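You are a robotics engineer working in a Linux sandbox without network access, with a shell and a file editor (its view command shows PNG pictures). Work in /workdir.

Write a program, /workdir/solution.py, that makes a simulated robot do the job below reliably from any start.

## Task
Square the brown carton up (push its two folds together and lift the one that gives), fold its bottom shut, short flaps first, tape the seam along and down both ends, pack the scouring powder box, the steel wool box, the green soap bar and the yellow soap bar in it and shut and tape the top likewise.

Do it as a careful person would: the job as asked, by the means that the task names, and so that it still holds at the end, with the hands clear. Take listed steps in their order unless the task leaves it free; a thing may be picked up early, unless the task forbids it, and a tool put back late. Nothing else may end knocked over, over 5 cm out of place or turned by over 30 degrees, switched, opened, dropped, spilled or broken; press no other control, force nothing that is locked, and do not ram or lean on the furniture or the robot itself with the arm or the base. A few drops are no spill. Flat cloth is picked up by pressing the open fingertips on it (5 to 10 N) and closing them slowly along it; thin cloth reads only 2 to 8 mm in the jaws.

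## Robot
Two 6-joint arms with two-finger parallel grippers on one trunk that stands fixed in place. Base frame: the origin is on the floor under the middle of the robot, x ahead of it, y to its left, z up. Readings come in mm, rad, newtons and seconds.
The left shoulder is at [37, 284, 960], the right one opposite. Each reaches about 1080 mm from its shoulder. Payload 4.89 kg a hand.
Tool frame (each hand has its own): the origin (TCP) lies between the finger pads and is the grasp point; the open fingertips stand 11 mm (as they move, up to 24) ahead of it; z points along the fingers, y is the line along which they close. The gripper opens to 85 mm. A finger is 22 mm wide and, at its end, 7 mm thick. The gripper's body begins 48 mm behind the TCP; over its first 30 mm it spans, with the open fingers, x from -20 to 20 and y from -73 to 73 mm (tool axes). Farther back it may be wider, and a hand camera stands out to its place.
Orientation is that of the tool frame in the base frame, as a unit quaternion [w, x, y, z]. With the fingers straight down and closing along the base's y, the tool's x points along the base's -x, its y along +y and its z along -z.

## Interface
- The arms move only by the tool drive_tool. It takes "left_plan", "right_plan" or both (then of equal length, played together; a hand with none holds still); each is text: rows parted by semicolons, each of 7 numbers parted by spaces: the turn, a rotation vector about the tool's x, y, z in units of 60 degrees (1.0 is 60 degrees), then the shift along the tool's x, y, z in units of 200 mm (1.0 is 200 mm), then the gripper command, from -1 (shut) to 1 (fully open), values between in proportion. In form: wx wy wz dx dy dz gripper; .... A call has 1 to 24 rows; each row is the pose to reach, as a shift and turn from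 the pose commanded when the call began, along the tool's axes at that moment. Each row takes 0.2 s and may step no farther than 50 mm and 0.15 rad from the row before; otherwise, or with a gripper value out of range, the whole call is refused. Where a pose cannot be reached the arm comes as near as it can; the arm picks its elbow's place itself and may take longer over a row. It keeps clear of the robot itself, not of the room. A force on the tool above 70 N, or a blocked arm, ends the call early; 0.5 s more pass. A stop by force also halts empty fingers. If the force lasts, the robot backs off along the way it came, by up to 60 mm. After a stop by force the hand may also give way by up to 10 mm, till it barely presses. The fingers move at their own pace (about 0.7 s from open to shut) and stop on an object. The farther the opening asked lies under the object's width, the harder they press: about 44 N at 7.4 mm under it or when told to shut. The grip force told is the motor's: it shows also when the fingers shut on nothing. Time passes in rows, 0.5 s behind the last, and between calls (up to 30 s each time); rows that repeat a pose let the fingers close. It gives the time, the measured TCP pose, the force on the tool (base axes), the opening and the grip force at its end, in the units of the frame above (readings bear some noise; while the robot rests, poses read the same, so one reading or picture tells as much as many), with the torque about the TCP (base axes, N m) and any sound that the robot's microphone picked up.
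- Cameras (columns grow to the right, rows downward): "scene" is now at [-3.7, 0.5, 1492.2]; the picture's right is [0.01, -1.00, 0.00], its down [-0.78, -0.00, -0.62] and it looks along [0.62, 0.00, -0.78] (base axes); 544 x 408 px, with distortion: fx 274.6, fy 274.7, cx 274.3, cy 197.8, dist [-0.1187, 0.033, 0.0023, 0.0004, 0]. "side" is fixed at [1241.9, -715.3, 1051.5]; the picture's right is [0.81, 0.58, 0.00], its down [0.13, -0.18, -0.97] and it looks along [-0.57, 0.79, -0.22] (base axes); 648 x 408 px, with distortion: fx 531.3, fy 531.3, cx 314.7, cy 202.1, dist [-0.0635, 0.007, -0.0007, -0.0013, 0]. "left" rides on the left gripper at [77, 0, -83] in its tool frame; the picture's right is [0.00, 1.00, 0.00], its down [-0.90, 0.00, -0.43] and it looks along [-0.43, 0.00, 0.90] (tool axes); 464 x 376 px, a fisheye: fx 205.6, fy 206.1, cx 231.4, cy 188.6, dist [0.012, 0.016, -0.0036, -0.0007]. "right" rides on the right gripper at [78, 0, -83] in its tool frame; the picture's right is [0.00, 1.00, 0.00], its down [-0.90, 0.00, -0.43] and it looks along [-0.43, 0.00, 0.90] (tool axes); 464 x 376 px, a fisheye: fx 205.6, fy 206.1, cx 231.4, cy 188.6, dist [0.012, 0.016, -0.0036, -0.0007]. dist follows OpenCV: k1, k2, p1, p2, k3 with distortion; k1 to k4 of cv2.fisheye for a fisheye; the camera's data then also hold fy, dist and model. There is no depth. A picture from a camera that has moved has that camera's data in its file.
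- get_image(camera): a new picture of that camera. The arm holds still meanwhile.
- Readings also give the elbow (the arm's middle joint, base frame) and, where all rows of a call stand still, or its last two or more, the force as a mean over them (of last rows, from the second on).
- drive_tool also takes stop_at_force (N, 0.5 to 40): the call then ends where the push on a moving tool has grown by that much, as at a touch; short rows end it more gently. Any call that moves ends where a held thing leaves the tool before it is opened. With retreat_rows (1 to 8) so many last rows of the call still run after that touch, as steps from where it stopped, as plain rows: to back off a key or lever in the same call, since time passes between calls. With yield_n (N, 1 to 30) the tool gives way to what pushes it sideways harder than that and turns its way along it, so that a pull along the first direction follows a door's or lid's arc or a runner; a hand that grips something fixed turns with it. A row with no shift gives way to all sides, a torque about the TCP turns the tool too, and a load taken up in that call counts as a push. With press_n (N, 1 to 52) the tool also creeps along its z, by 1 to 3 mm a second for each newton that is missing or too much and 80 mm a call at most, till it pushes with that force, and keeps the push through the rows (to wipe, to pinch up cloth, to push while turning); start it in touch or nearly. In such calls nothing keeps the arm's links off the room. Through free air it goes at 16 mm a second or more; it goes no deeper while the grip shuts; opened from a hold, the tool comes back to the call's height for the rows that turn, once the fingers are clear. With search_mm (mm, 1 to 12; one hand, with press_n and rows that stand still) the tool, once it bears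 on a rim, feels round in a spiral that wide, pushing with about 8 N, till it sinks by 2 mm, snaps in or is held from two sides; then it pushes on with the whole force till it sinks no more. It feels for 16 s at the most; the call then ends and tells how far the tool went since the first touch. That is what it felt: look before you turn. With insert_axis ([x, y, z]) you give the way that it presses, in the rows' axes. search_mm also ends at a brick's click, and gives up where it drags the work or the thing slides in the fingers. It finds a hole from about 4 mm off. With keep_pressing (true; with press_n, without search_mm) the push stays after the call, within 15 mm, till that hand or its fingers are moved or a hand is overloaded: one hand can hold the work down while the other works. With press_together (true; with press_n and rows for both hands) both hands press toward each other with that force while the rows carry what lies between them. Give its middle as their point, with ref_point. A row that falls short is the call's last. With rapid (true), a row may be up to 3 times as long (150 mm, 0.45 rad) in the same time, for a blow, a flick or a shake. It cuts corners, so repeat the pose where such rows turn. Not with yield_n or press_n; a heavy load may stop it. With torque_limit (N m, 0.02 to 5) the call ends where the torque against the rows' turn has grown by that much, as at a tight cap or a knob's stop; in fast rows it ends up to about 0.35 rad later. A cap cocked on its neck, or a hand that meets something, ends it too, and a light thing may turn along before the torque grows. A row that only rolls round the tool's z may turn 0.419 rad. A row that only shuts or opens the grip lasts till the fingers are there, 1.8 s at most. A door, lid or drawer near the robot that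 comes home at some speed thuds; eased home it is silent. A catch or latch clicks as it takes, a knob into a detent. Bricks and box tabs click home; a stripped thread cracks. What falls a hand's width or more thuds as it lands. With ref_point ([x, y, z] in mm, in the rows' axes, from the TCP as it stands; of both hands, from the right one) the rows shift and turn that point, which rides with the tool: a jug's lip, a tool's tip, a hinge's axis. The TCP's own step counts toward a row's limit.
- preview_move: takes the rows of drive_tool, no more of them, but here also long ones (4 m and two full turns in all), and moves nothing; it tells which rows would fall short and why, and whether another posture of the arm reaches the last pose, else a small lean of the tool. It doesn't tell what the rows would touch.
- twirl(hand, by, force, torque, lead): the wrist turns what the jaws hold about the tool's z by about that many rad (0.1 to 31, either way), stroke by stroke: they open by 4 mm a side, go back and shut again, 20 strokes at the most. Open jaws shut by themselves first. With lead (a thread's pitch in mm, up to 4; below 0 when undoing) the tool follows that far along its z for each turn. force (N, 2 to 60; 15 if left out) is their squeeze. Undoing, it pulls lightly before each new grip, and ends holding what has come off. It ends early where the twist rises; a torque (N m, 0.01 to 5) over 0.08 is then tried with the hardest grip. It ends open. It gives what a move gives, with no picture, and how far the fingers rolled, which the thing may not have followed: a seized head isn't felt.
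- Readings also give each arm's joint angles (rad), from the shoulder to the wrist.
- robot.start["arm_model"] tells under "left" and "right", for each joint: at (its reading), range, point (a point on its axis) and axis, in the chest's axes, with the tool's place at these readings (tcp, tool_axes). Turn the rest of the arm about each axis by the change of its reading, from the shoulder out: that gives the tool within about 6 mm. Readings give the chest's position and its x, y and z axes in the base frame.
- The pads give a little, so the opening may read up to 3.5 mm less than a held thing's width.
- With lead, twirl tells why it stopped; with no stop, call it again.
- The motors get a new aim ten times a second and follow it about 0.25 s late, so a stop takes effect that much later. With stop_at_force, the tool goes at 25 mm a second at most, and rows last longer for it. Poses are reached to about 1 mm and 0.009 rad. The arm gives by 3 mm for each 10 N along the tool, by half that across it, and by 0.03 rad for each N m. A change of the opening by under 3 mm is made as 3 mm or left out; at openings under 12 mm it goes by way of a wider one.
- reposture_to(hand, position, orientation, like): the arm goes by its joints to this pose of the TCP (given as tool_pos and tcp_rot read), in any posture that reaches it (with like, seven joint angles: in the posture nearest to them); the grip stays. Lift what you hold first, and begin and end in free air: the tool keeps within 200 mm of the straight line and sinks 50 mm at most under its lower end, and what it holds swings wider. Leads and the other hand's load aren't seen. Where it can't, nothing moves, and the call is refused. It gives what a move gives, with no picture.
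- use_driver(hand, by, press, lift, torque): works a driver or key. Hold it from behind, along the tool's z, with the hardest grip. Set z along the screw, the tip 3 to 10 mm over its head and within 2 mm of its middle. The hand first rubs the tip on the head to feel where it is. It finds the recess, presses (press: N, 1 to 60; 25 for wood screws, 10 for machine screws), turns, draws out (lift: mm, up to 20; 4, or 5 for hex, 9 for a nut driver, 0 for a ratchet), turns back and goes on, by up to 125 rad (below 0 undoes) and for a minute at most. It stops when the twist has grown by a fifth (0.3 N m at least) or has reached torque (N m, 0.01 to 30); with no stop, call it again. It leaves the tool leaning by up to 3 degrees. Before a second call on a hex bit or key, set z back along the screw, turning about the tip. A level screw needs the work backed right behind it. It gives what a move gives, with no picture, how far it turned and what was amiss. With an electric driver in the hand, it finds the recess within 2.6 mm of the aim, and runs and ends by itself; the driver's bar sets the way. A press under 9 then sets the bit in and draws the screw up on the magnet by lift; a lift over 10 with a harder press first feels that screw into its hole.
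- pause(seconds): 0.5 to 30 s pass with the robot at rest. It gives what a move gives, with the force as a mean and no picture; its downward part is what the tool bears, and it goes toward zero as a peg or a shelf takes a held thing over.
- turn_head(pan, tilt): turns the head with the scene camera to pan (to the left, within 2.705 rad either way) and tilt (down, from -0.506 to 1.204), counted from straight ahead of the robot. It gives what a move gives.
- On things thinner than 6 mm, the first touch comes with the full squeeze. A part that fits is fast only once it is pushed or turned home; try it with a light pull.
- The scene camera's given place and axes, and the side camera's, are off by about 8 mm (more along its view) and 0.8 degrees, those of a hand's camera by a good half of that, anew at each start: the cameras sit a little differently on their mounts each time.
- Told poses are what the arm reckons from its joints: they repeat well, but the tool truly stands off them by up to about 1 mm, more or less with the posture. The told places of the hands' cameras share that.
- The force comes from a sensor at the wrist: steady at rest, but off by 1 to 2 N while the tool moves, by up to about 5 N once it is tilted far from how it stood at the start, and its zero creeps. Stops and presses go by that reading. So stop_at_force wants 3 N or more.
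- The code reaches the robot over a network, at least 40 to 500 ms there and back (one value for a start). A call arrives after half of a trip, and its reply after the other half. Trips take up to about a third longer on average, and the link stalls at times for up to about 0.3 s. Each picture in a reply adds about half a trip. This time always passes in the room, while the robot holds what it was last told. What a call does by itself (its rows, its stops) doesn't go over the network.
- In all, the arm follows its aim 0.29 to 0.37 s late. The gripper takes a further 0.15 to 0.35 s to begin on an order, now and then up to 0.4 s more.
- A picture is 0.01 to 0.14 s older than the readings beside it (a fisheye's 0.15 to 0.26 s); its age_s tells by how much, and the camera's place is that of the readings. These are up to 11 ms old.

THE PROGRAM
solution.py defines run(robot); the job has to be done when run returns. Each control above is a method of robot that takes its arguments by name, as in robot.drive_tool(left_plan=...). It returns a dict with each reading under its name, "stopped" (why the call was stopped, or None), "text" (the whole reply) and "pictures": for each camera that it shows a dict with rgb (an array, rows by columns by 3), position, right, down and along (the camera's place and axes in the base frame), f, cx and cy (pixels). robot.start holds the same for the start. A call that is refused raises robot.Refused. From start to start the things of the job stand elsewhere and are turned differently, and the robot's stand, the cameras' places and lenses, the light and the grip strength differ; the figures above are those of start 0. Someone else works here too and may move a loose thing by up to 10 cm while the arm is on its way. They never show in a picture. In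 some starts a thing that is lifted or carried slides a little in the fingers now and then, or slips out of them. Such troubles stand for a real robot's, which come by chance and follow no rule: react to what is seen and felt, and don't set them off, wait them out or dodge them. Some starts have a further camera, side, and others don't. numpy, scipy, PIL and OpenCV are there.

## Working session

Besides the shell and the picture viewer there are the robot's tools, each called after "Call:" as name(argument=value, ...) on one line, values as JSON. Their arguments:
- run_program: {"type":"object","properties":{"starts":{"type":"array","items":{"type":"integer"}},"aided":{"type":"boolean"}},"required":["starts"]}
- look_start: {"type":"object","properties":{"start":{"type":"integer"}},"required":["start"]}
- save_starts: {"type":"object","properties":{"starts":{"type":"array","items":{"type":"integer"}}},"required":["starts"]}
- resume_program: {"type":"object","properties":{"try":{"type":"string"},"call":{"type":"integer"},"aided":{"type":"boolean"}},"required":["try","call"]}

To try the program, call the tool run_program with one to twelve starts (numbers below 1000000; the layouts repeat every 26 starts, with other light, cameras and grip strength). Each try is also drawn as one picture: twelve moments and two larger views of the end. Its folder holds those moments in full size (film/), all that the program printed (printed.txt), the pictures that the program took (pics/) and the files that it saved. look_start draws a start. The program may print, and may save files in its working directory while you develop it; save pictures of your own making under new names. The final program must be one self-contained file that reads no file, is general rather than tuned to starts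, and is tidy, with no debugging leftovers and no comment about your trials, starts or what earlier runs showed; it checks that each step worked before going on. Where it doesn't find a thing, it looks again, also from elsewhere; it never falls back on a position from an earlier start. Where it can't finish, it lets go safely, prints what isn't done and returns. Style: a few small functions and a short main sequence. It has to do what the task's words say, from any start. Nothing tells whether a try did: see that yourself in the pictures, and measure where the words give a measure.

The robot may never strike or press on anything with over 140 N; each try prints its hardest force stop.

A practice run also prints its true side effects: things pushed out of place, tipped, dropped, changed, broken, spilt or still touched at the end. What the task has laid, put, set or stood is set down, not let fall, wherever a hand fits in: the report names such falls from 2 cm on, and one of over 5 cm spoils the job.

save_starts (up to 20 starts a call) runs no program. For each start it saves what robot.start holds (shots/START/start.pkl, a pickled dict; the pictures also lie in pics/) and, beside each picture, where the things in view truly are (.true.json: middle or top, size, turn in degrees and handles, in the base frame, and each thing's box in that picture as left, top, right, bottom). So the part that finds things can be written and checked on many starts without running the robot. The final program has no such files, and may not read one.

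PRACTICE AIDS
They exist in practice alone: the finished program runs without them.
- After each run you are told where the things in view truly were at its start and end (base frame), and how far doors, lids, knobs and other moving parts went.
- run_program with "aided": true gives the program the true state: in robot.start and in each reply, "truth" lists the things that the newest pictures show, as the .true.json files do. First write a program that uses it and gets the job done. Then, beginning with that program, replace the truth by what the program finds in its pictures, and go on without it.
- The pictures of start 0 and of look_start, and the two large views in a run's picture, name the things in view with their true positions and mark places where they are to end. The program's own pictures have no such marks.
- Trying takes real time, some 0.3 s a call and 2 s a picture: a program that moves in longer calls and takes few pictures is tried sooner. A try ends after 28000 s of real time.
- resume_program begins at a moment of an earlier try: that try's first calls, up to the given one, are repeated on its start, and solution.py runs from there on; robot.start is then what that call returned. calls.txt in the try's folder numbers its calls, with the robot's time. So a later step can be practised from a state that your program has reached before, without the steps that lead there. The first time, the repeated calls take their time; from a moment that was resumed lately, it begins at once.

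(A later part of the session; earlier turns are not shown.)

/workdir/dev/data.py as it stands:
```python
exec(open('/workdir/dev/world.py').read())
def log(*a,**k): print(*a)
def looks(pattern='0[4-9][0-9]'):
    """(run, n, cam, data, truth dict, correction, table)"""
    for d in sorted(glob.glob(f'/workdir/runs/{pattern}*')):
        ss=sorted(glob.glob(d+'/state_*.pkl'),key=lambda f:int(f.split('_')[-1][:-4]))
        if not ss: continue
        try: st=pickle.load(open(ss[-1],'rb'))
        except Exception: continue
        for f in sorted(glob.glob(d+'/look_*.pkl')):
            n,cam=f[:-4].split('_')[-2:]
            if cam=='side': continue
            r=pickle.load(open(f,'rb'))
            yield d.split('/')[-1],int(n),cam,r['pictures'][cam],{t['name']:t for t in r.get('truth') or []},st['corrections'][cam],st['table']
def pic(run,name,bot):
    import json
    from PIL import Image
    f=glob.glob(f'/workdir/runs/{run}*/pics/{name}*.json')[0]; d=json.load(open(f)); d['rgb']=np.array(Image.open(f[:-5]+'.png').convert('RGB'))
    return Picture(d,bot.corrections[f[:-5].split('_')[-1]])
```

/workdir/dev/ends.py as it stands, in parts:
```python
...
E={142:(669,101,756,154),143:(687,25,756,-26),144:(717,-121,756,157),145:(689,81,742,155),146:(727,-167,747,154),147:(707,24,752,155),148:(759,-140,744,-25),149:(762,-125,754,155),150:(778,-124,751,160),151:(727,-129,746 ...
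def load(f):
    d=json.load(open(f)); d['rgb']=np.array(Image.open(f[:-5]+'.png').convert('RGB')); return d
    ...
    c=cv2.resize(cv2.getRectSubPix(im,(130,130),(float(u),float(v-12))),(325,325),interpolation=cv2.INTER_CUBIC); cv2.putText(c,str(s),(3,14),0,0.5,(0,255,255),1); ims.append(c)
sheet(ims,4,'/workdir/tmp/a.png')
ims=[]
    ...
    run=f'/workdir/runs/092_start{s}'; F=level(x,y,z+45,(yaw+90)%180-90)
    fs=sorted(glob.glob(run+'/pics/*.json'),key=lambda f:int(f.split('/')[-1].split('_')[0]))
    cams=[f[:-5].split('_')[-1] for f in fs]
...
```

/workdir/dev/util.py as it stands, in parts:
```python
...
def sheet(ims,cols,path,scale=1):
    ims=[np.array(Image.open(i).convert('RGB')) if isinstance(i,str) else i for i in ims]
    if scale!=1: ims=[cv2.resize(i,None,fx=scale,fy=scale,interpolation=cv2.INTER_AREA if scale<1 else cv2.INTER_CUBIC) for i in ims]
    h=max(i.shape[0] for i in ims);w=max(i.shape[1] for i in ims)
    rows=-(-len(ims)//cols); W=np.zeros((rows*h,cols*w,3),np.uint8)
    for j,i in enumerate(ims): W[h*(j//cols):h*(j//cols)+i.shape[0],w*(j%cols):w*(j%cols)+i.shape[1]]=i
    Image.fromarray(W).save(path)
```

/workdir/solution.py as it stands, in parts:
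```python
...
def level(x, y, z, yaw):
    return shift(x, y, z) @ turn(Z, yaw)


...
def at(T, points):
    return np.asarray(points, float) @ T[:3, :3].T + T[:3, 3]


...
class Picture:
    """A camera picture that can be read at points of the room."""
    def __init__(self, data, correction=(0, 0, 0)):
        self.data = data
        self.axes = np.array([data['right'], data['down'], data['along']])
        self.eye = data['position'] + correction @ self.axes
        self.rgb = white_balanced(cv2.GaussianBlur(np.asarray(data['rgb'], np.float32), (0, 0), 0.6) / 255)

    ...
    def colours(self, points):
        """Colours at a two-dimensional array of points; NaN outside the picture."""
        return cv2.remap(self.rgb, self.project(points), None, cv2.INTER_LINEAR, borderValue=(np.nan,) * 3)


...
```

Call:
resume_program(try="092_start146", call=454)

```text
start 146: the program ran to its end; ended at 1264 s after 3 calls; force stops 0; side effects: none; picture: runs/098_start146/film.png
truly, at the start (base frame, mm): brown carton middle [688.0, -138.0, 741.0], turned -36.0 degrees; scouring powder box middle [535.0, 158.0, 762.0], turned -34.0 degrees; brown carton inside top [662.0, -174.0, 818.0], turned -36.0 degrees; steel wool box middle [619.0, 104.0, 761.0], turned -30.0 degrees; green soap bar middle [468.0, 53.0, 758.0], turned -31.0 degrees; yellow soap bar middle [552.0, -1.0, 758.0], turned -36.0 degrees; brown carton back bottom flap middle [757.0, -298.0, 750.0], turned to 0.0 degrees (shut 90.0, open 0.0); brown carton front bottom flap middle [636.0, -209.0, 741.0], turned to 0.0 degrees (shut 90.0, open 0.0); brown carton right bottom flap middle [787.0, -315.0, 744.0], turned to -0.0 degrees (shut 90.0, open 0.0); checked towel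 middle [816.0, 331.0, 765.0], its own corners [[770.0, 419.0, 740.0], [817.0, 317.0, 740.0], [870.0, 235.0, 740.0], [848.0, 414.0, 740.0]], 23% lying open; blue tray middle [543.0, 79.0, 746.0], turned -33.0 degrees; brown carton left bottom flap middle [610.0, -186.0, 748.0], turned to 0.0 degrees (shut 90.0, open 0.0); brown carton back wall middle [809.0, -226.0, 750.0], turned to 178.0 degrees (shut 90.0, open 0.0); brown carton left wall middle [660.0, -117.0, 748.0], turned to 2.0 degrees (shut 90.0, open 0.0); brown carton left top flap middle [710.0, -48.0, 748.0], turned to 0.0 degrees (shut 90.0, open 0.0); brown carton front top flap middle [741.0, -66.0, 741.0], turned to 0.0 degrees (shut 90.0, open 0.0)
truly, at the end (base frame, mm): brown carton middle [693.0, -236.0, 792.0], turned 154.0 degrees; scouring powder box middle [763.0, -185.0, 766.0], turned -117.0 degrees; brown carton inside top [727.0, -167.0, 747.0], turned 154.0 degrees; steel wool box middle [675.0, -142.0, 764.0], turned 62.0 degrees; green soap bar middle [766.0, -190.0, 800.0], turned -118.0 degrees; yellow soap bar middle [681.0, -145.0, 797.0], turned 63.0 degrees; brown carton left wall middle [827.0, -216.0, 792.0], turned to 89.5 degrees (shut 90.0, open 0.0); red tape gun middle [1051.0, -327.0, 768.0], turned 44.0 degrees; brown carton left top flap middle [793.0, -199.0, 839.0], turned to 90.0 degrees (shut 90.0, open 0.0); brown carton left bottom flap middle [793.0, -199.0, 745.0], turned to 89.7 degrees (shut 90.0, open 0.0); brown carton front top flap middle [710.0, -202.0, 842.0], turned to 90.2 degrees (shut 90.0, open 0.0); brown carton back top flap middle [743.0, -132.0, 842.0], turned to 90.3 degrees (shut 90.0, open 0.0); brown carton front bottom flap middle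 [710.0, -202.0, 741.0], turned to 90.0 degrees (shut 90.0, open 0.0); brown carton back bottom flap middle [743.0, -132.0, 741.0], turned to 90.0 degrees (shut 90.0, open 0.0); brown carton back wall middle [760.0, -97.0, 792.0], turned to 90.5 degrees (shut 90.0, open 0.0); brown carton right top flap middle [660.0, -134.0, 839.0], turned to 90.0 degrees (shut 90.0, open 0.0)
truly, parts that move: brown carton back bottom flap turns from 90 (shut) to 0 (open) degrees: 0 at the start, -0.1 to 90.5 on the way, 90 at the end; brown carton front bottom flap turns from 90 (shut) to 0 (open) degrees: 0 at the start, 0 to 90.3 on the way, 90 at the end; brown carton right bottom flap turns from 90 (shut) to 0 (open) degrees: -0 at the start, -0 to 93.1 on the way, 89.7 at the end; brown carton left bottom flap turns from 90 (shut) to 0 (open) degrees: 0 at the start, 0 to 97.8 on the way, 89.7 at the end; brown carton back wall turns from 90 (shut) to 0 (open) degrees: 178 at the start, 45 to 178 on the way, 90.5 at the end; brown carton left wall turns from 90 (shut) to 0 (open) degrees: 2 at the start, 2 to 135 on the way, 89.5 at the end; brown carton left top flap turns from 90 (shut) to 0 (open) degrees: 0 at the start, 0 to 93.1 on the way, 90 at the end; brown carton front top flap turns from 90 (shut) to 0 (open) degrees: 0 at the start, 0 to 90.3 on the way, 90.2 at the end
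```

Call:
resume_program(try="092_start147", call=465)

```text
start 147: the program ran to its end; ended at 1168 s after 1 calls; force stops 0; side effects: none; picture: runs/099_start147/film.png
truly, at the start (base frame, mm): brown carton middle [682.0, 72.0, 746.0], turned -6.0 degrees; scouring powder box middle [380.0, 129.0, 768.0], turned -5.0 degrees; brown carton inside top [677.0, 27.0, 823.0], turned -6.0 degrees; steel wool box middle [480.0, 123.0, 767.0], turned -1.0 degrees; green soap bar middle [372.0, 5.0, 764.0], turned -2.0 degrees; yellow soap bar middle [472.0, -1.0, 764.0], turned -7.0 degrees; checked towel middle [455.0, 443.0, 770.0], its own corners [[361.0, 477.0, 745.0], [464.0, 433.0, 745.0], [559.0, 408.0, 745.0], [422.0, 526.0, 745.0]], 23% lying open; brown carton left top flap middle [655.0, 160.0, 753.0], turned to 0.0 degrees (shut 90.0, open 0.0); brown carton front top flap middle [690.0, 160.0, 746.0], turned to 0.0 degrees (shut 90.0, open 0.0); carton leaflet middle [825.0, 399.0, 877.0], turned -2.0 degrees; brown carton left wall middle [647.0, 75.0, 753.0], turned to 2.0 degrees (shut 90.0, open 0.0); brown carton left bottom flap middle [638.0, -9.0, 753.0], turned to 0.0 degrees (shut 90.0, open 0.0); blue tray middle [426.0, 64.0, 751.0], turned -4.0 degrees; brown carton front bottom flap middle [673.0, -17.0, 746.0], turned to 0.0 degrees (shut 90.0, open 0.0); brown carton back top flap middle [839.0, 146.0, 755.0], turned to 0.0 degrees (shut 90.0, open 0.0); brown carton right top flap middle [874.0, 138.0, 749.0], turned to -0.0 degrees (shut 90.0, open 0.0)
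truly, at the end (base frame, mm): brown carton middle [674.0, -46.0, 797.0], turned 155.0 degrees; scouring powder box middle [746.0, 6.0, 771.0], turned -116.0 degrees; brown carton inside top [707.0, 24.0, 752.0], turned 155.0 degrees; steel wool box middle [660.0, 46.0, 770.0], turned -116.0 degrees; green soap bar middle [753.0, 3.0, 805.0], turned 64.0 degrees; yellow soap bar middle [662.0, 47.0, 803.0], turned 64.0 degrees; checked towel middle [455.0, 443.0, 770.0], its own corners [[361.0, 477.0, 745.0], [464.0, 433.0, 745.0], [559.0, 408.0, 745.0], [422.0, 526.0, 745.0]], 23% lying open; brown carton right top flap middle [640.0, 55.0, 844.0], turned to 89.9 degrees (shut 90.0, open 0.0); brown carton right wall middle [605.0, 72.0, 797.0], turned to 89.7 degrees (shut 90.0, open 0.0); blue tray middle [426.0, 64.0, 751.0], turned -4.0 degrees
truly, parts that move: brown carton left top flap turns from 90 (shut) to 0 (open) degrees: 0 at the start, 0 to 91.7 on the way, 89.9 at the end; brown carton front top flap turns from 90 (shut) to 0 (open) degrees: 0 at the start, -0.1 to 90.3 on the way, 90.1 at the end; brown carton left wall turns from 90 (shut) to 0 (open) degrees: 2 at the start, 2 to 135 on the way, 89.7 at the end; brown carton left bottom flap turns from 90 (shut) to 0 (open) degrees: 0 at the start, 0 to 98.7 on the way, 89.7 at the end; brown carton front bottom flap turns from 90 (shut) to 0 (open) degrees: 0 at the start, 0 to 90.3 on the way, 90 at the end; brown carton back top flap turns from 90 (shut) to 0 (open) degrees: 0 at the start, -0.4 to 90.4 on the way, 90.2 at the end; brown carton right top flap turns from 90 (shut) to 0 (open) degrees: -0 at the start, -0 to 98.3 on the way, 89.9 at the end; brown carton back bottom flap turns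 from 90 (shut) to 0 (open) degrees: 0 at the start, 0 to 90.4 on the way, 90 at the end
```

Call:
resume_program(try="092_start150", call=454)

```text
start 150: the program ran to its end; ended at 1105 s after 3 calls; force stops 0; side effects: none; picture: runs/100_start150/film.png
truly, at the start (base frame, mm): brown carton middle [826.0, -190.0, 745.0], turned -65.0 degrees; scouring powder box middle [940.0, 149.0, 767.0], turned -94.0 degrees; brown carton inside top [785.0, -209.0, 822.0], turned -65.0 degrees; steel wool box middle [935.0, 49.0, 766.0], turned -90.0 degrees; green soap bar middle [816.0, 155.0, 763.0], turned -91.0 degrees; yellow soap bar middle [811.0, 55.0, 763.0], turned -96.0 degrees; brown carton back bottom flap middle [809.0, -363.0, 755.0], turned to 0.0 degrees (shut 90.0, open 0.0); brown carton front bottom flap middle [745.0, -228.0, 745.0], turned to 0.0 degrees (shut 90.0, open 0.0); brown carton left bottom flap middle [734.0, -194.0, 752.0], turned to 0.0 degrees (shut 90.0, open 0.0); blue tray middle [876.0, 102.0, 750.0], turned -93.0 degrees; brown carton back wall middle [890.0, -325.0, 755.0], turned to 178.0 degrees (shut 90.0, open 0.0); brown carton left wall middle [811.0, -158.0, 752.0], turned to 2.0 degrees (shut 90.0, open 0.0)
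truly, at the end (base frame, mm): brown carton middle [752.0, -196.0, 796.0], turned 160.0 degrees; scouring powder box middle [822.0, -142.0, 770.0], turned -111.0 degrees; brown carton inside top [778.0, -124.0, 751.0], turned 160.0 degrees; steel wool box middle [723.0, -103.0, 769.0], turned 69.0 degrees; green soap bar middle [826.0, -147.0, 804.0], turned -110.0 degrees; yellow soap bar middle [726.0, -104.0, 802.0], turned 69.0 degrees; brown carton left wall middle [882.0, -161.0, 796.0], turned to 88.7 degrees (shut 90.0, open 0.0); brown carton left top flap middle [846.0, -149.0, 843.0], turned to 89.9 degrees (shut 90.0, open 0.0); brown carton left bottom flap middle [846.0, -149.0, 749.0], turned to 89.7 degrees (shut 90.0, open 0.0); brown carton front top flap middle [765.0, -160.0, 847.0], turned to 90.1 degrees (shut 90.0, open 0.0); brown carton back top flap middle [789.0, -86.0, 847.0], turned to 90.2 degrees (shut 90.0, open 0.0); brown carton front bottom flap middle [765.0, -160.0, 745.0], turned to 90.0 degrees (shut 90.0, open 0.0); brown carton back wall middle [802.0, -50.0, 796.0], turned to 91.3 degrees (shut 90.0, open 0.0); brown carton back bottom flap middle [789.0, -86.0, 745.0], turned to 90.0 degrees (shut 90.0, open 0.0); carton leaflet middle [1233.0, -316.0, 876.0], turned -81.0 degrees; brown carton right top flap middle [708.0, -97.0, 843.0], turned to 89.9 degrees (shut 90.0, open 0.0)
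truly, parts that move: brown carton back bottom flap turns from 90 (shut) to 0 (open) degrees: 0 at the start, -0.3 to 90.4 on the way, 90 at the end; brown carton front bottom flap turns from 90 (shut) to 0 (open) degrees: 0 at the start, 0 to 90.3 on the way, 90 at the end; brown carton left bottom flap turns from 90 (shut) to 0 (open) degrees: 0 at the start, 0 to 97.4 on the way, 89.7 at the end; brown carton back wall turns from 90 (shut) to 0 (open) degrees: 178 at the start, 45 to 178 on the way, 91.3 at the end; brown carton left wall turns from 90 (shut) to 0 (open) degrees: 2 at the start, 2 to 135 on the way, 88.7 at the end; brown carton back top flap turns from 90 (shut) to 0 (open) degrees: 0 at the start, -1.5 to 90.4 on the way, 90.2 at the end; brown carton front top flap turns from 90 (shut) to 0 (open) degrees: 0 at the start, 0 to 90.3 on the way, 90.1 at the end; brown carton left top flap turns from 90 (shut) to 0 (open) degrees: 0 at the start, 0 to 92.5 on the way, 89.9 at the end
```

Call:
resume_program(try="092_start151", call=497)

```text
start 151: the program ran to its end; ended at 1356 s after 1 calls; force stops 0; side effects: none; picture: runs/101_start151/film.png
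truly, at the start (base frame, mm): brown carton middle [708.0, -122.0, 740.0], turned 12.0 degrees; scouring powder box middle [395.0, 44.0, 762.0], turned -12.0 degrees; brown carton inside top [718.0, -166.0, 817.0], turned 12.0 degrees; steel wool box middle [493.0, 24.0, 761.0], turned -8.0 degrees; green soap bar middle [370.0, -78.0, 758.0], turned -9.0 degrees; yellow soap bar middle [468.0, -98.0, 758.0], turned -14.0 degrees; brown carton left top flap middle [656.0, -47.0, 747.0], turned to 0.0 degrees (shut 90.0, open 0.0); blue tray middle [432.0, -27.0, 745.0], turned -11.0 degrees; brown carton front top flap middle [689.0, -35.0, 740.0], turned to 0.0 degrees (shut 90.0, open 0.0); checked towel middle [521.0, 357.0, 764.0], its own corners [[433.0, 403.0, 740.0], [529.0, 346.0, 739.0], [620.0, 309.0, 740.0], [499.0, 444.0, 740.0]], 23% lying open; brown carton left wall middle [674.0, -130.0, 747.0], turned to 2.0 degrees (shut 90.0, open 0.0); brown carton left bottom flap middle [692.0, -213.0, 747.0], turned to 0.0 degrees (shut 90.0, open 0.0); brown carton front bottom flap middle [728.0, -209.0, 740.0], turned to 0.0 degrees (shut 90.0, open 0.0); brown carton back top flap middle [835.0, -3.0, 750.0], turned to 0.0 degrees (shut 90.0, open 0.0); carton leaflet middle [875.0, 276.0, 871.0], turned -5.0 degrees
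truly, at the end (base frame, mm): brown carton middle [691.0, -197.0, 791.0], turned 152.0 degrees; scouring powder box middle [767.0, -155.0, 765.0], turned -118.0 degrees; brown carton inside top [727.0, -129.0, 746.0], turned 152.0 degrees; steel wool box middle [677.0, -103.0, 764.0], turned -118.0 degrees; green soap bar middle [768.0, -153.0, 799.0], turned 61.0 degrees; yellow soap bar middle [680.0, -105.0, 797.0], turned -119.0 degrees; checked towel middle [521.0, 357.0, 764.0], its own corners [[433.0, 403.0, 740.0], [529.0, 346.0, 739.0], [620.0, 309.0, 740.0], [499.0, 444.0, 740.0]], 23% lying open; brown carton front top flap middle [709.0, -163.0, 842.0], turned to 90.2 degrees (shut 90.0, open 0.0)
truly, parts that move: brown carton left top flap turns from 90 (shut) to 0 (open) degrees: 0 at the start, 0 to 92.2 on the way, 89.9 at the end; brown carton front top flap turns from 90 (shut) to 0 (open) degrees: 0 at the start, 0 to 90.3 on the way, 90.2 at the end; brown carton left wall turns from 90 (shut) to 0 (open) degrees: 2 at the start, 2 to 135 on the way, 88.8 at the end; brown carton left bottom flap turns from 90 (shut) to 0 (open) degrees: 0 at the start, 0 to 98.9 on the way, 89.7 at the end; brown carton front bottom flap turns from 90 (shut) to 0 (open) degrees: 0 at the start, 0 to 90.3 on the way, 90 at the end; brown carton back top flap turns from 90 (shut) to 0 (open) degrees: 0 at the start, -1.2 to 90.4 on the way, 90.3 at the end; brown carton back wall turns from 90 (shut) to 0 (open) degrees: 178 at the start, 45 to 178 on the way, 91.2 at the end; brown carton right wall turns from 90 (shut) to 0 (open) degrees: 2 at the start, 2 to 135 on the way, 88.8 at the end
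```

Call:
resume_program(try="092_start152", call=478)

```text
start 152: the program ran to its end; ended at 1205 s after 1 calls; force stops 0; side effects: none; picture: runs/102_start152/film.png
truly, at the start (base frame, mm): brown carton middle [747.0, -137.0, 742.0], turned -28.0 degrees; scouring powder box middle [583.0, 168.0, 763.0], turned -49.0 degrees; brown carton inside top [726.0, -176.0, 819.0], turned -28.0 degrees; steel wool box middle [651.0, 94.0, 762.0], turned -45.0 degrees; green soap bar middle [491.0, 85.0, 759.0], turned -46.0 degrees; yellow soap bar middle [559.0, 11.0, 759.0], turned -51.0 degrees; brown carton left bottom flap middle [676.0, -195.0, 748.0], turned to 0.0 degrees (shut 90.0, open 0.0); brown carton front bottom flap middle [705.0, -215.0, 742.0], turned to 0.0 degrees (shut 90.0, open 0.0); blue tray middle [571.0, 89.0, 747.0], turned -48.0 degrees; brown carton left wall middle [716.0, -120.0, 748.0], turned to 2.0 degrees (shut 90.0, open 0.0); brown carton back bottom flap middle [837.0, -286.0, 751.0], turned to 0.0 degrees (shut 90.0, open 0.0); brown carton right bottom flap middle [870.0, -299.0, 744.0], turned to -0.0 degrees (shut 90.0, open 0.0); brown carton back wall middle [879.0, -207.0, 751.0], turned to 178.0 degrees (shut 90.0, open 0.0); brown carton left top flap middle [756.0, -45.0, 748.0], turned to 0.0 degrees (shut 90.0, open 0.0); checked towel middle [855.0, 305.0, 765.0], its own corners [[819.0, 397.0, 741.0], [854.0, 291.0, 741.0], [898.0, 203.0, 741.0], [896.0, 384.0, 741.0]], 23% lying open; brown carton front top flap middle [789.0, -58.0, 742.0], turned to 0.0 degrees (shut 90.0, open 0.0)
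truly, at the end (base frame, mm): brown carton middle [685.0, -218.0, 792.0], turned 155.0 degrees; scouring powder box middle [759.0, -169.0, 766.0], turned -115.0 degrees; brown carton inside top [718.0, -149.0, 748.0], turned 155.0 degrees; steel wool box middle [670.0, -124.0, 765.0], turned 64.0 degrees; green soap bar middle [766.0, -171.0, 800.0], turned -116.0 degrees; yellow soap bar middle [674.0, -127.0, 798.0], turned 64.0 degrees; brown carton front top flap middle [702.0, -184.0, 843.0], turned to 90.2 degrees (shut 90.0, open 0.0); brown carton right top flap middle [652.0, -117.0, 839.0], turned to 89.9 degrees (shut 90.0, open 0.0); blue tray middle [571.0, 89.0, 747.0], turned -48.0 degrees
truly, parts that move: brown carton left bottom flap turns from 90 (shut) to 0 (open) degrees: 0 at the start, 0 to 98 on the way, 89.7 at the end; brown carton front bottom flap turns from 90 (shut) to 0 (open) degrees: 0 at the start, 0 to 90.3 on the way, 90 at the end; brown carton left wall turns from 90 (shut) to 0 (open) degrees: 2 at the start, 2 to 135 on the way, 90 at the end; brown carton back bottom flap turns from 90 (shut) to 0 (open) degrees: 0 at the start, -0.5 to 90.4 on the way, 90 at the end; brown carton right bottom flap turns from 90 (shut) to 0 (open) degrees: -0 at the start, -0.1 to 92.5 on the way, 89.7 at the end; brown carton back wall turns from 90 (shut) to 0 (open) degrees: 178 at the start, 45 to 178 on the way, 90 at the end; brown carton left top flap turns from 90 (shut) to 0 (open) degrees: 0 at the start, 0 to 92.7 on the way, 89.9 at the end; brown carton front top flap turns from 90 (shut) to 0 (open) degrees: 0 at the start, 0 to 90.3 on the way, 90.2 at the end
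```

Call:
resume_program(try="092_start162", call=509)

```text
start 162: the program ran to its end; ended at 1402 s after 1 calls; force stops 0; side effects: none; picture: runs/103_start162/film.png
truly, at the start (base frame, mm): brown carton middle [711.0, -17.0, 737.0], turned -1.0 degrees; scouring powder box middle [423.0, 109.0, 759.0], turned -4.0 degrees; brown carton inside top [710.0, -62.0, 814.0], turned -1.0 degrees; steel wool box middle [523.0, 104.0, 758.0], turned 0.0 degrees; green soap bar middle [417.0, -15.0, 755.0], turned -1.0 degrees; yellow soap bar middle [517.0, -20.0, 755.0], turned -6.0 degrees; brown carton left bottom flap middle [674.0, -101.0, 744.0], turned to 0.0 degrees (shut 90.0, open 0.0); brown carton front bottom flap middle [709.0, -106.0, 737.0], turned to 0.0 degrees (shut 90.0, open 0.0); carton leaflet middle [904.0, 352.0, 868.0], turned -7.0 degrees; brown carton left wall middle [676.0, -16.0, 744.0], turned to 2.0 degrees (shut 90.0, open 0.0); brown carton left top flap middle [678.0, 69.0, 744.0], turned to 0.0 degrees (shut 90.0, open 0.0); checked towel middle [542.0, 427.0, 761.0], its own corners [[455.0, 474.0, 737.0], [550.0, 416.0, 736.0], [641.0, 377.0, 737.0], [522.0, 514.0, 737.0]], 23% lying open; blue tray middle [470.0, 44.0, 742.0], turned -3.0 degrees; brown carton front top flap middle [713.0, 72.0, 737.0], turned to 0.0 degrees (shut 90.0, open 0.0); brown carton back top flap middle [863.0, 68.0, 747.0], turned to 0.0 degrees (shut 90.0, open 0.0); brown carton right top flap middle [898.0, 64.0, 740.0], turned to -0.0 degrees (shut 90.0, open 0.0)
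truly, at the end (base frame, mm): brown carton middle [696.0, -102.0, 788.0], turned 155.0 degrees; scouring powder box middle [768.0, -54.0, 762.0], turned -115.0 degrees; brown carton inside top [728.0, -33.0, 743.0], turned 155.0 degrees; steel wool box middle [675.0, -9.0, 761.0], turned -115.0 degrees; green soap bar middle [769.0, -54.0, 796.0], turned 65.0 degrees; yellow soap bar middle [678.0, -9.0, 794.0], turned -115.0 degrees; checked towel middle [542.0, 427.0, 761.0], its own corners [[455.0, 474.0, 737.0], [550.0, 416.0, 736.0], [641.0, 377.0, 737.0], [522.0, 514.0, 737.0]], 23% lying open
truly, parts that move: brown carton left bottom flap turns from 90 (shut) to 0 (open) degrees: 0 at the start, 0 to 97.8 on the way, 89.7 at the end; brown carton front bottom flap turns from 90 (shut) to 0 (open) degrees: 0 at the start, 0 to 90.3 on the way, 90 at the end; brown carton left wall turns from 90 (shut) to 0 (open) degrees: 2 at the start, 2 to 135 on the way, 89.3 at the end; brown carton left top flap turns from 90 (shut) to 0 (open) degrees: 0 at the start, 0 to 92.1 on the way, 89.9 at the end; brown carton front top flap turns from 90 (shut) to 0 (open) degrees: 0 at the start, 0 to 90.3 on the way, 90.2 at the end; brown carton back top flap turns from 90 (shut) to 0 (open) degrees: 0 at the start, -0.5 to 90.4 on the way, 90.3 at the end; brown carton right top flap turns from 90 (shut) to 0 (open) degrees: -0 at the start, -0 to 97.9 on the way, 89.9 at the end; brown carton back wall turns from 90 (shut) to 0 (open) degrees: 178 at the start, 45 to 178 on the way, 90.7 at the end
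```

```bash
cd /workdir && cp tmp/final_092.py solution.py && cmp solution.py runs/092_start142/solution.py && cat src/*.py | cmp - solution.py && echo restored && cat > tmp/far.py <<'EOF'
exec(open('/workdir/dev/ends.py').read().split('ims=[];')[0])
ims=[]
for s,(x,y,z,yaw) in E.items():
    run=sorted(glob.glob(f'/workdir/runs/*_start{s}'))[-1]
    if '092_' in run: continue
    F=level(x,y,z+45,(yaw+90)%180-90)
    f=sorted(glob.glob(run+'/pics/*.json'),key=lambda f:int(f.split('/')[-1].split('_')[0]))[-1]
    wall=at(F,[[(113,yy,zz) for yy in np.linspace(-110,110,242)] for zz in np.linspace(85,-75,176)])
    c=(np.nan_to_num(Picture(load(f)).colours(wall)).clip(0,1)**0.7*255).astype(np.uint8).copy()
    cv2.putText(c,f'{s} {f.split("_")[-1][:-5]}',(3,14),0,0.45,(0,255,255),1); ims.append(c)
sheet(ims,5,'/workdir/tmp/a.png')
EOF
python tmp/far.py
```

```text
restored
```

View /workdir/tmp/a.png

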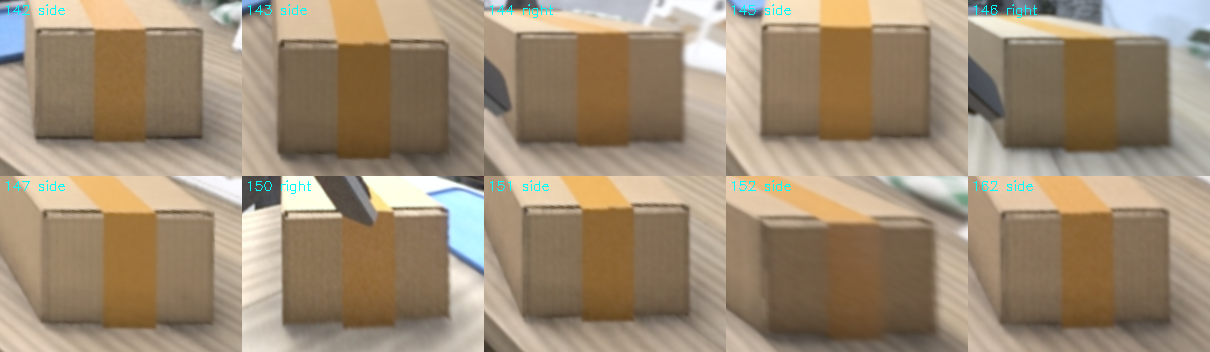

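```bash
cd /workdir && grep -n "#" solution.py | grep -v -- "# ----" | cut -c1-170; grep -nE "open\(|truth|pickle|imwrite|\.save|print\(" solution.py; python - <<'EOF'
import glob,json,numpy as np,sys,cv2
from PIL import Image
sys.path.insert(0,'dev'); from util import sheet
fs=sorted(glob.glob('runs/092_start143/pics/*.json'),key=lambda f:int(f.split('/')[-1].split('_')[0]))
exec(open('solution.py').read())
ims=[]
grid=np.array([[(x,y,785) for y in np.linspace(230,-130,200)] for x in np.linspace(560,260,167)])
for f in fs:
    d=json.load(open(f)); n=int(f.split('/')[-1].split('_')[0])
    if n>200 and norm(np.subtract(d['position'][:2],(410,53)))<230 and d['position'][2]<1090:
        d['rgb']=np.array(Image.open(f[:-5]+'.png').convert('RGB'))
        c=(np.nan_to_num(Picture(d).colours(grid)).clip(0,1)*255).astype(np.uint8).copy(); cv2.putText(c,f.split('/')[-1][:-5],(3,14),0,0.45,(0,255,255),1); ims.append(c)
sheet(ims[:12],6,'tmp/a.png')
EOF
```

```text
180:        off = abs((h - hue + 180) % 360 - 180) - 10 * ramp(v, 0.88, 0.98)  # overexposure shifts hues
341:# The tape gun lies on its side plate; x points to its head, z is up.
345:GUN_WIDTHS = (58, 52, 30, 22)  # across its head, its roll and both ways across its handle
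347:# Its skin, as rings of points that stand for like areas: colour, points, outward normals.
356:# The erected carton's frame lies amid its walls; x runs along its seams, z toward its top.
675:        self.table = 740  # the usual height of a table, till it is felt
811:#
812:# A stance is a tool pose with an opening. A beat holds the stances of the hands at one moment.
813:# Squaring is told in the frame of fold A: the folds A, B and C lie at x = 0, 220 and 370.
814:# Folding and taping are told in the frame of the rim: between the long flaps' creases, x along the seam.
1049:    if opening < 40:  # a narrow touch at the rim of the roll can only pull it straight
1611:            bearable = np.interp(bot.width(R) - width, [0.6, 1.2, 3], [1, 0.7, 0.5])  # less as the jaws get pried
1688:        bot.holding_down.clear()  # the start of the strip is enough to hold the flaps
1695:# The goods go in two stacks on the carton's middle line: distance along it, and height over the table.
1719:    merits[bot.failures % len(sides)] += 4 * bot.failures  # further tries favour each hand in turn
1779:    if close(bot.frame('carton'), carton, 20, 6):  # it has not been moved, and was better seen with empty hands
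1836:            print(f'Trying again, since {trouble}.')
1854:            print(f'Stopped, since {trouble}. Not done:', '; '.join(name for name, *_ in STEPS[done:]))
1856:    print('The carton is packed and taped shut.')
```

View /workdir/tmp/a.png

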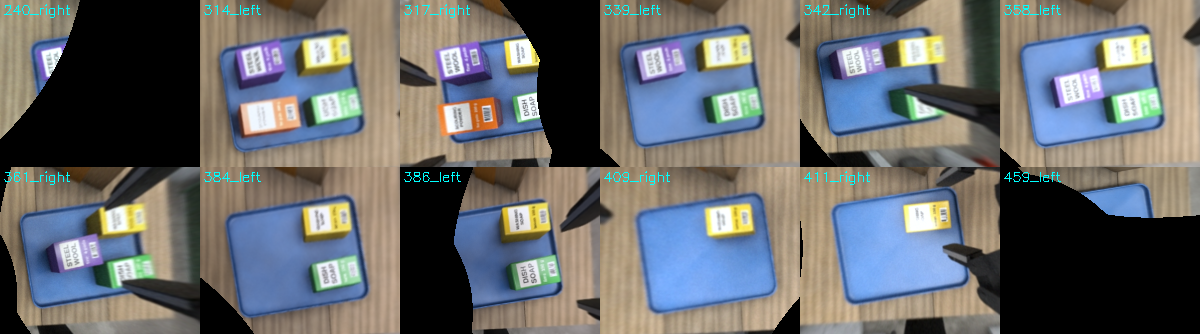

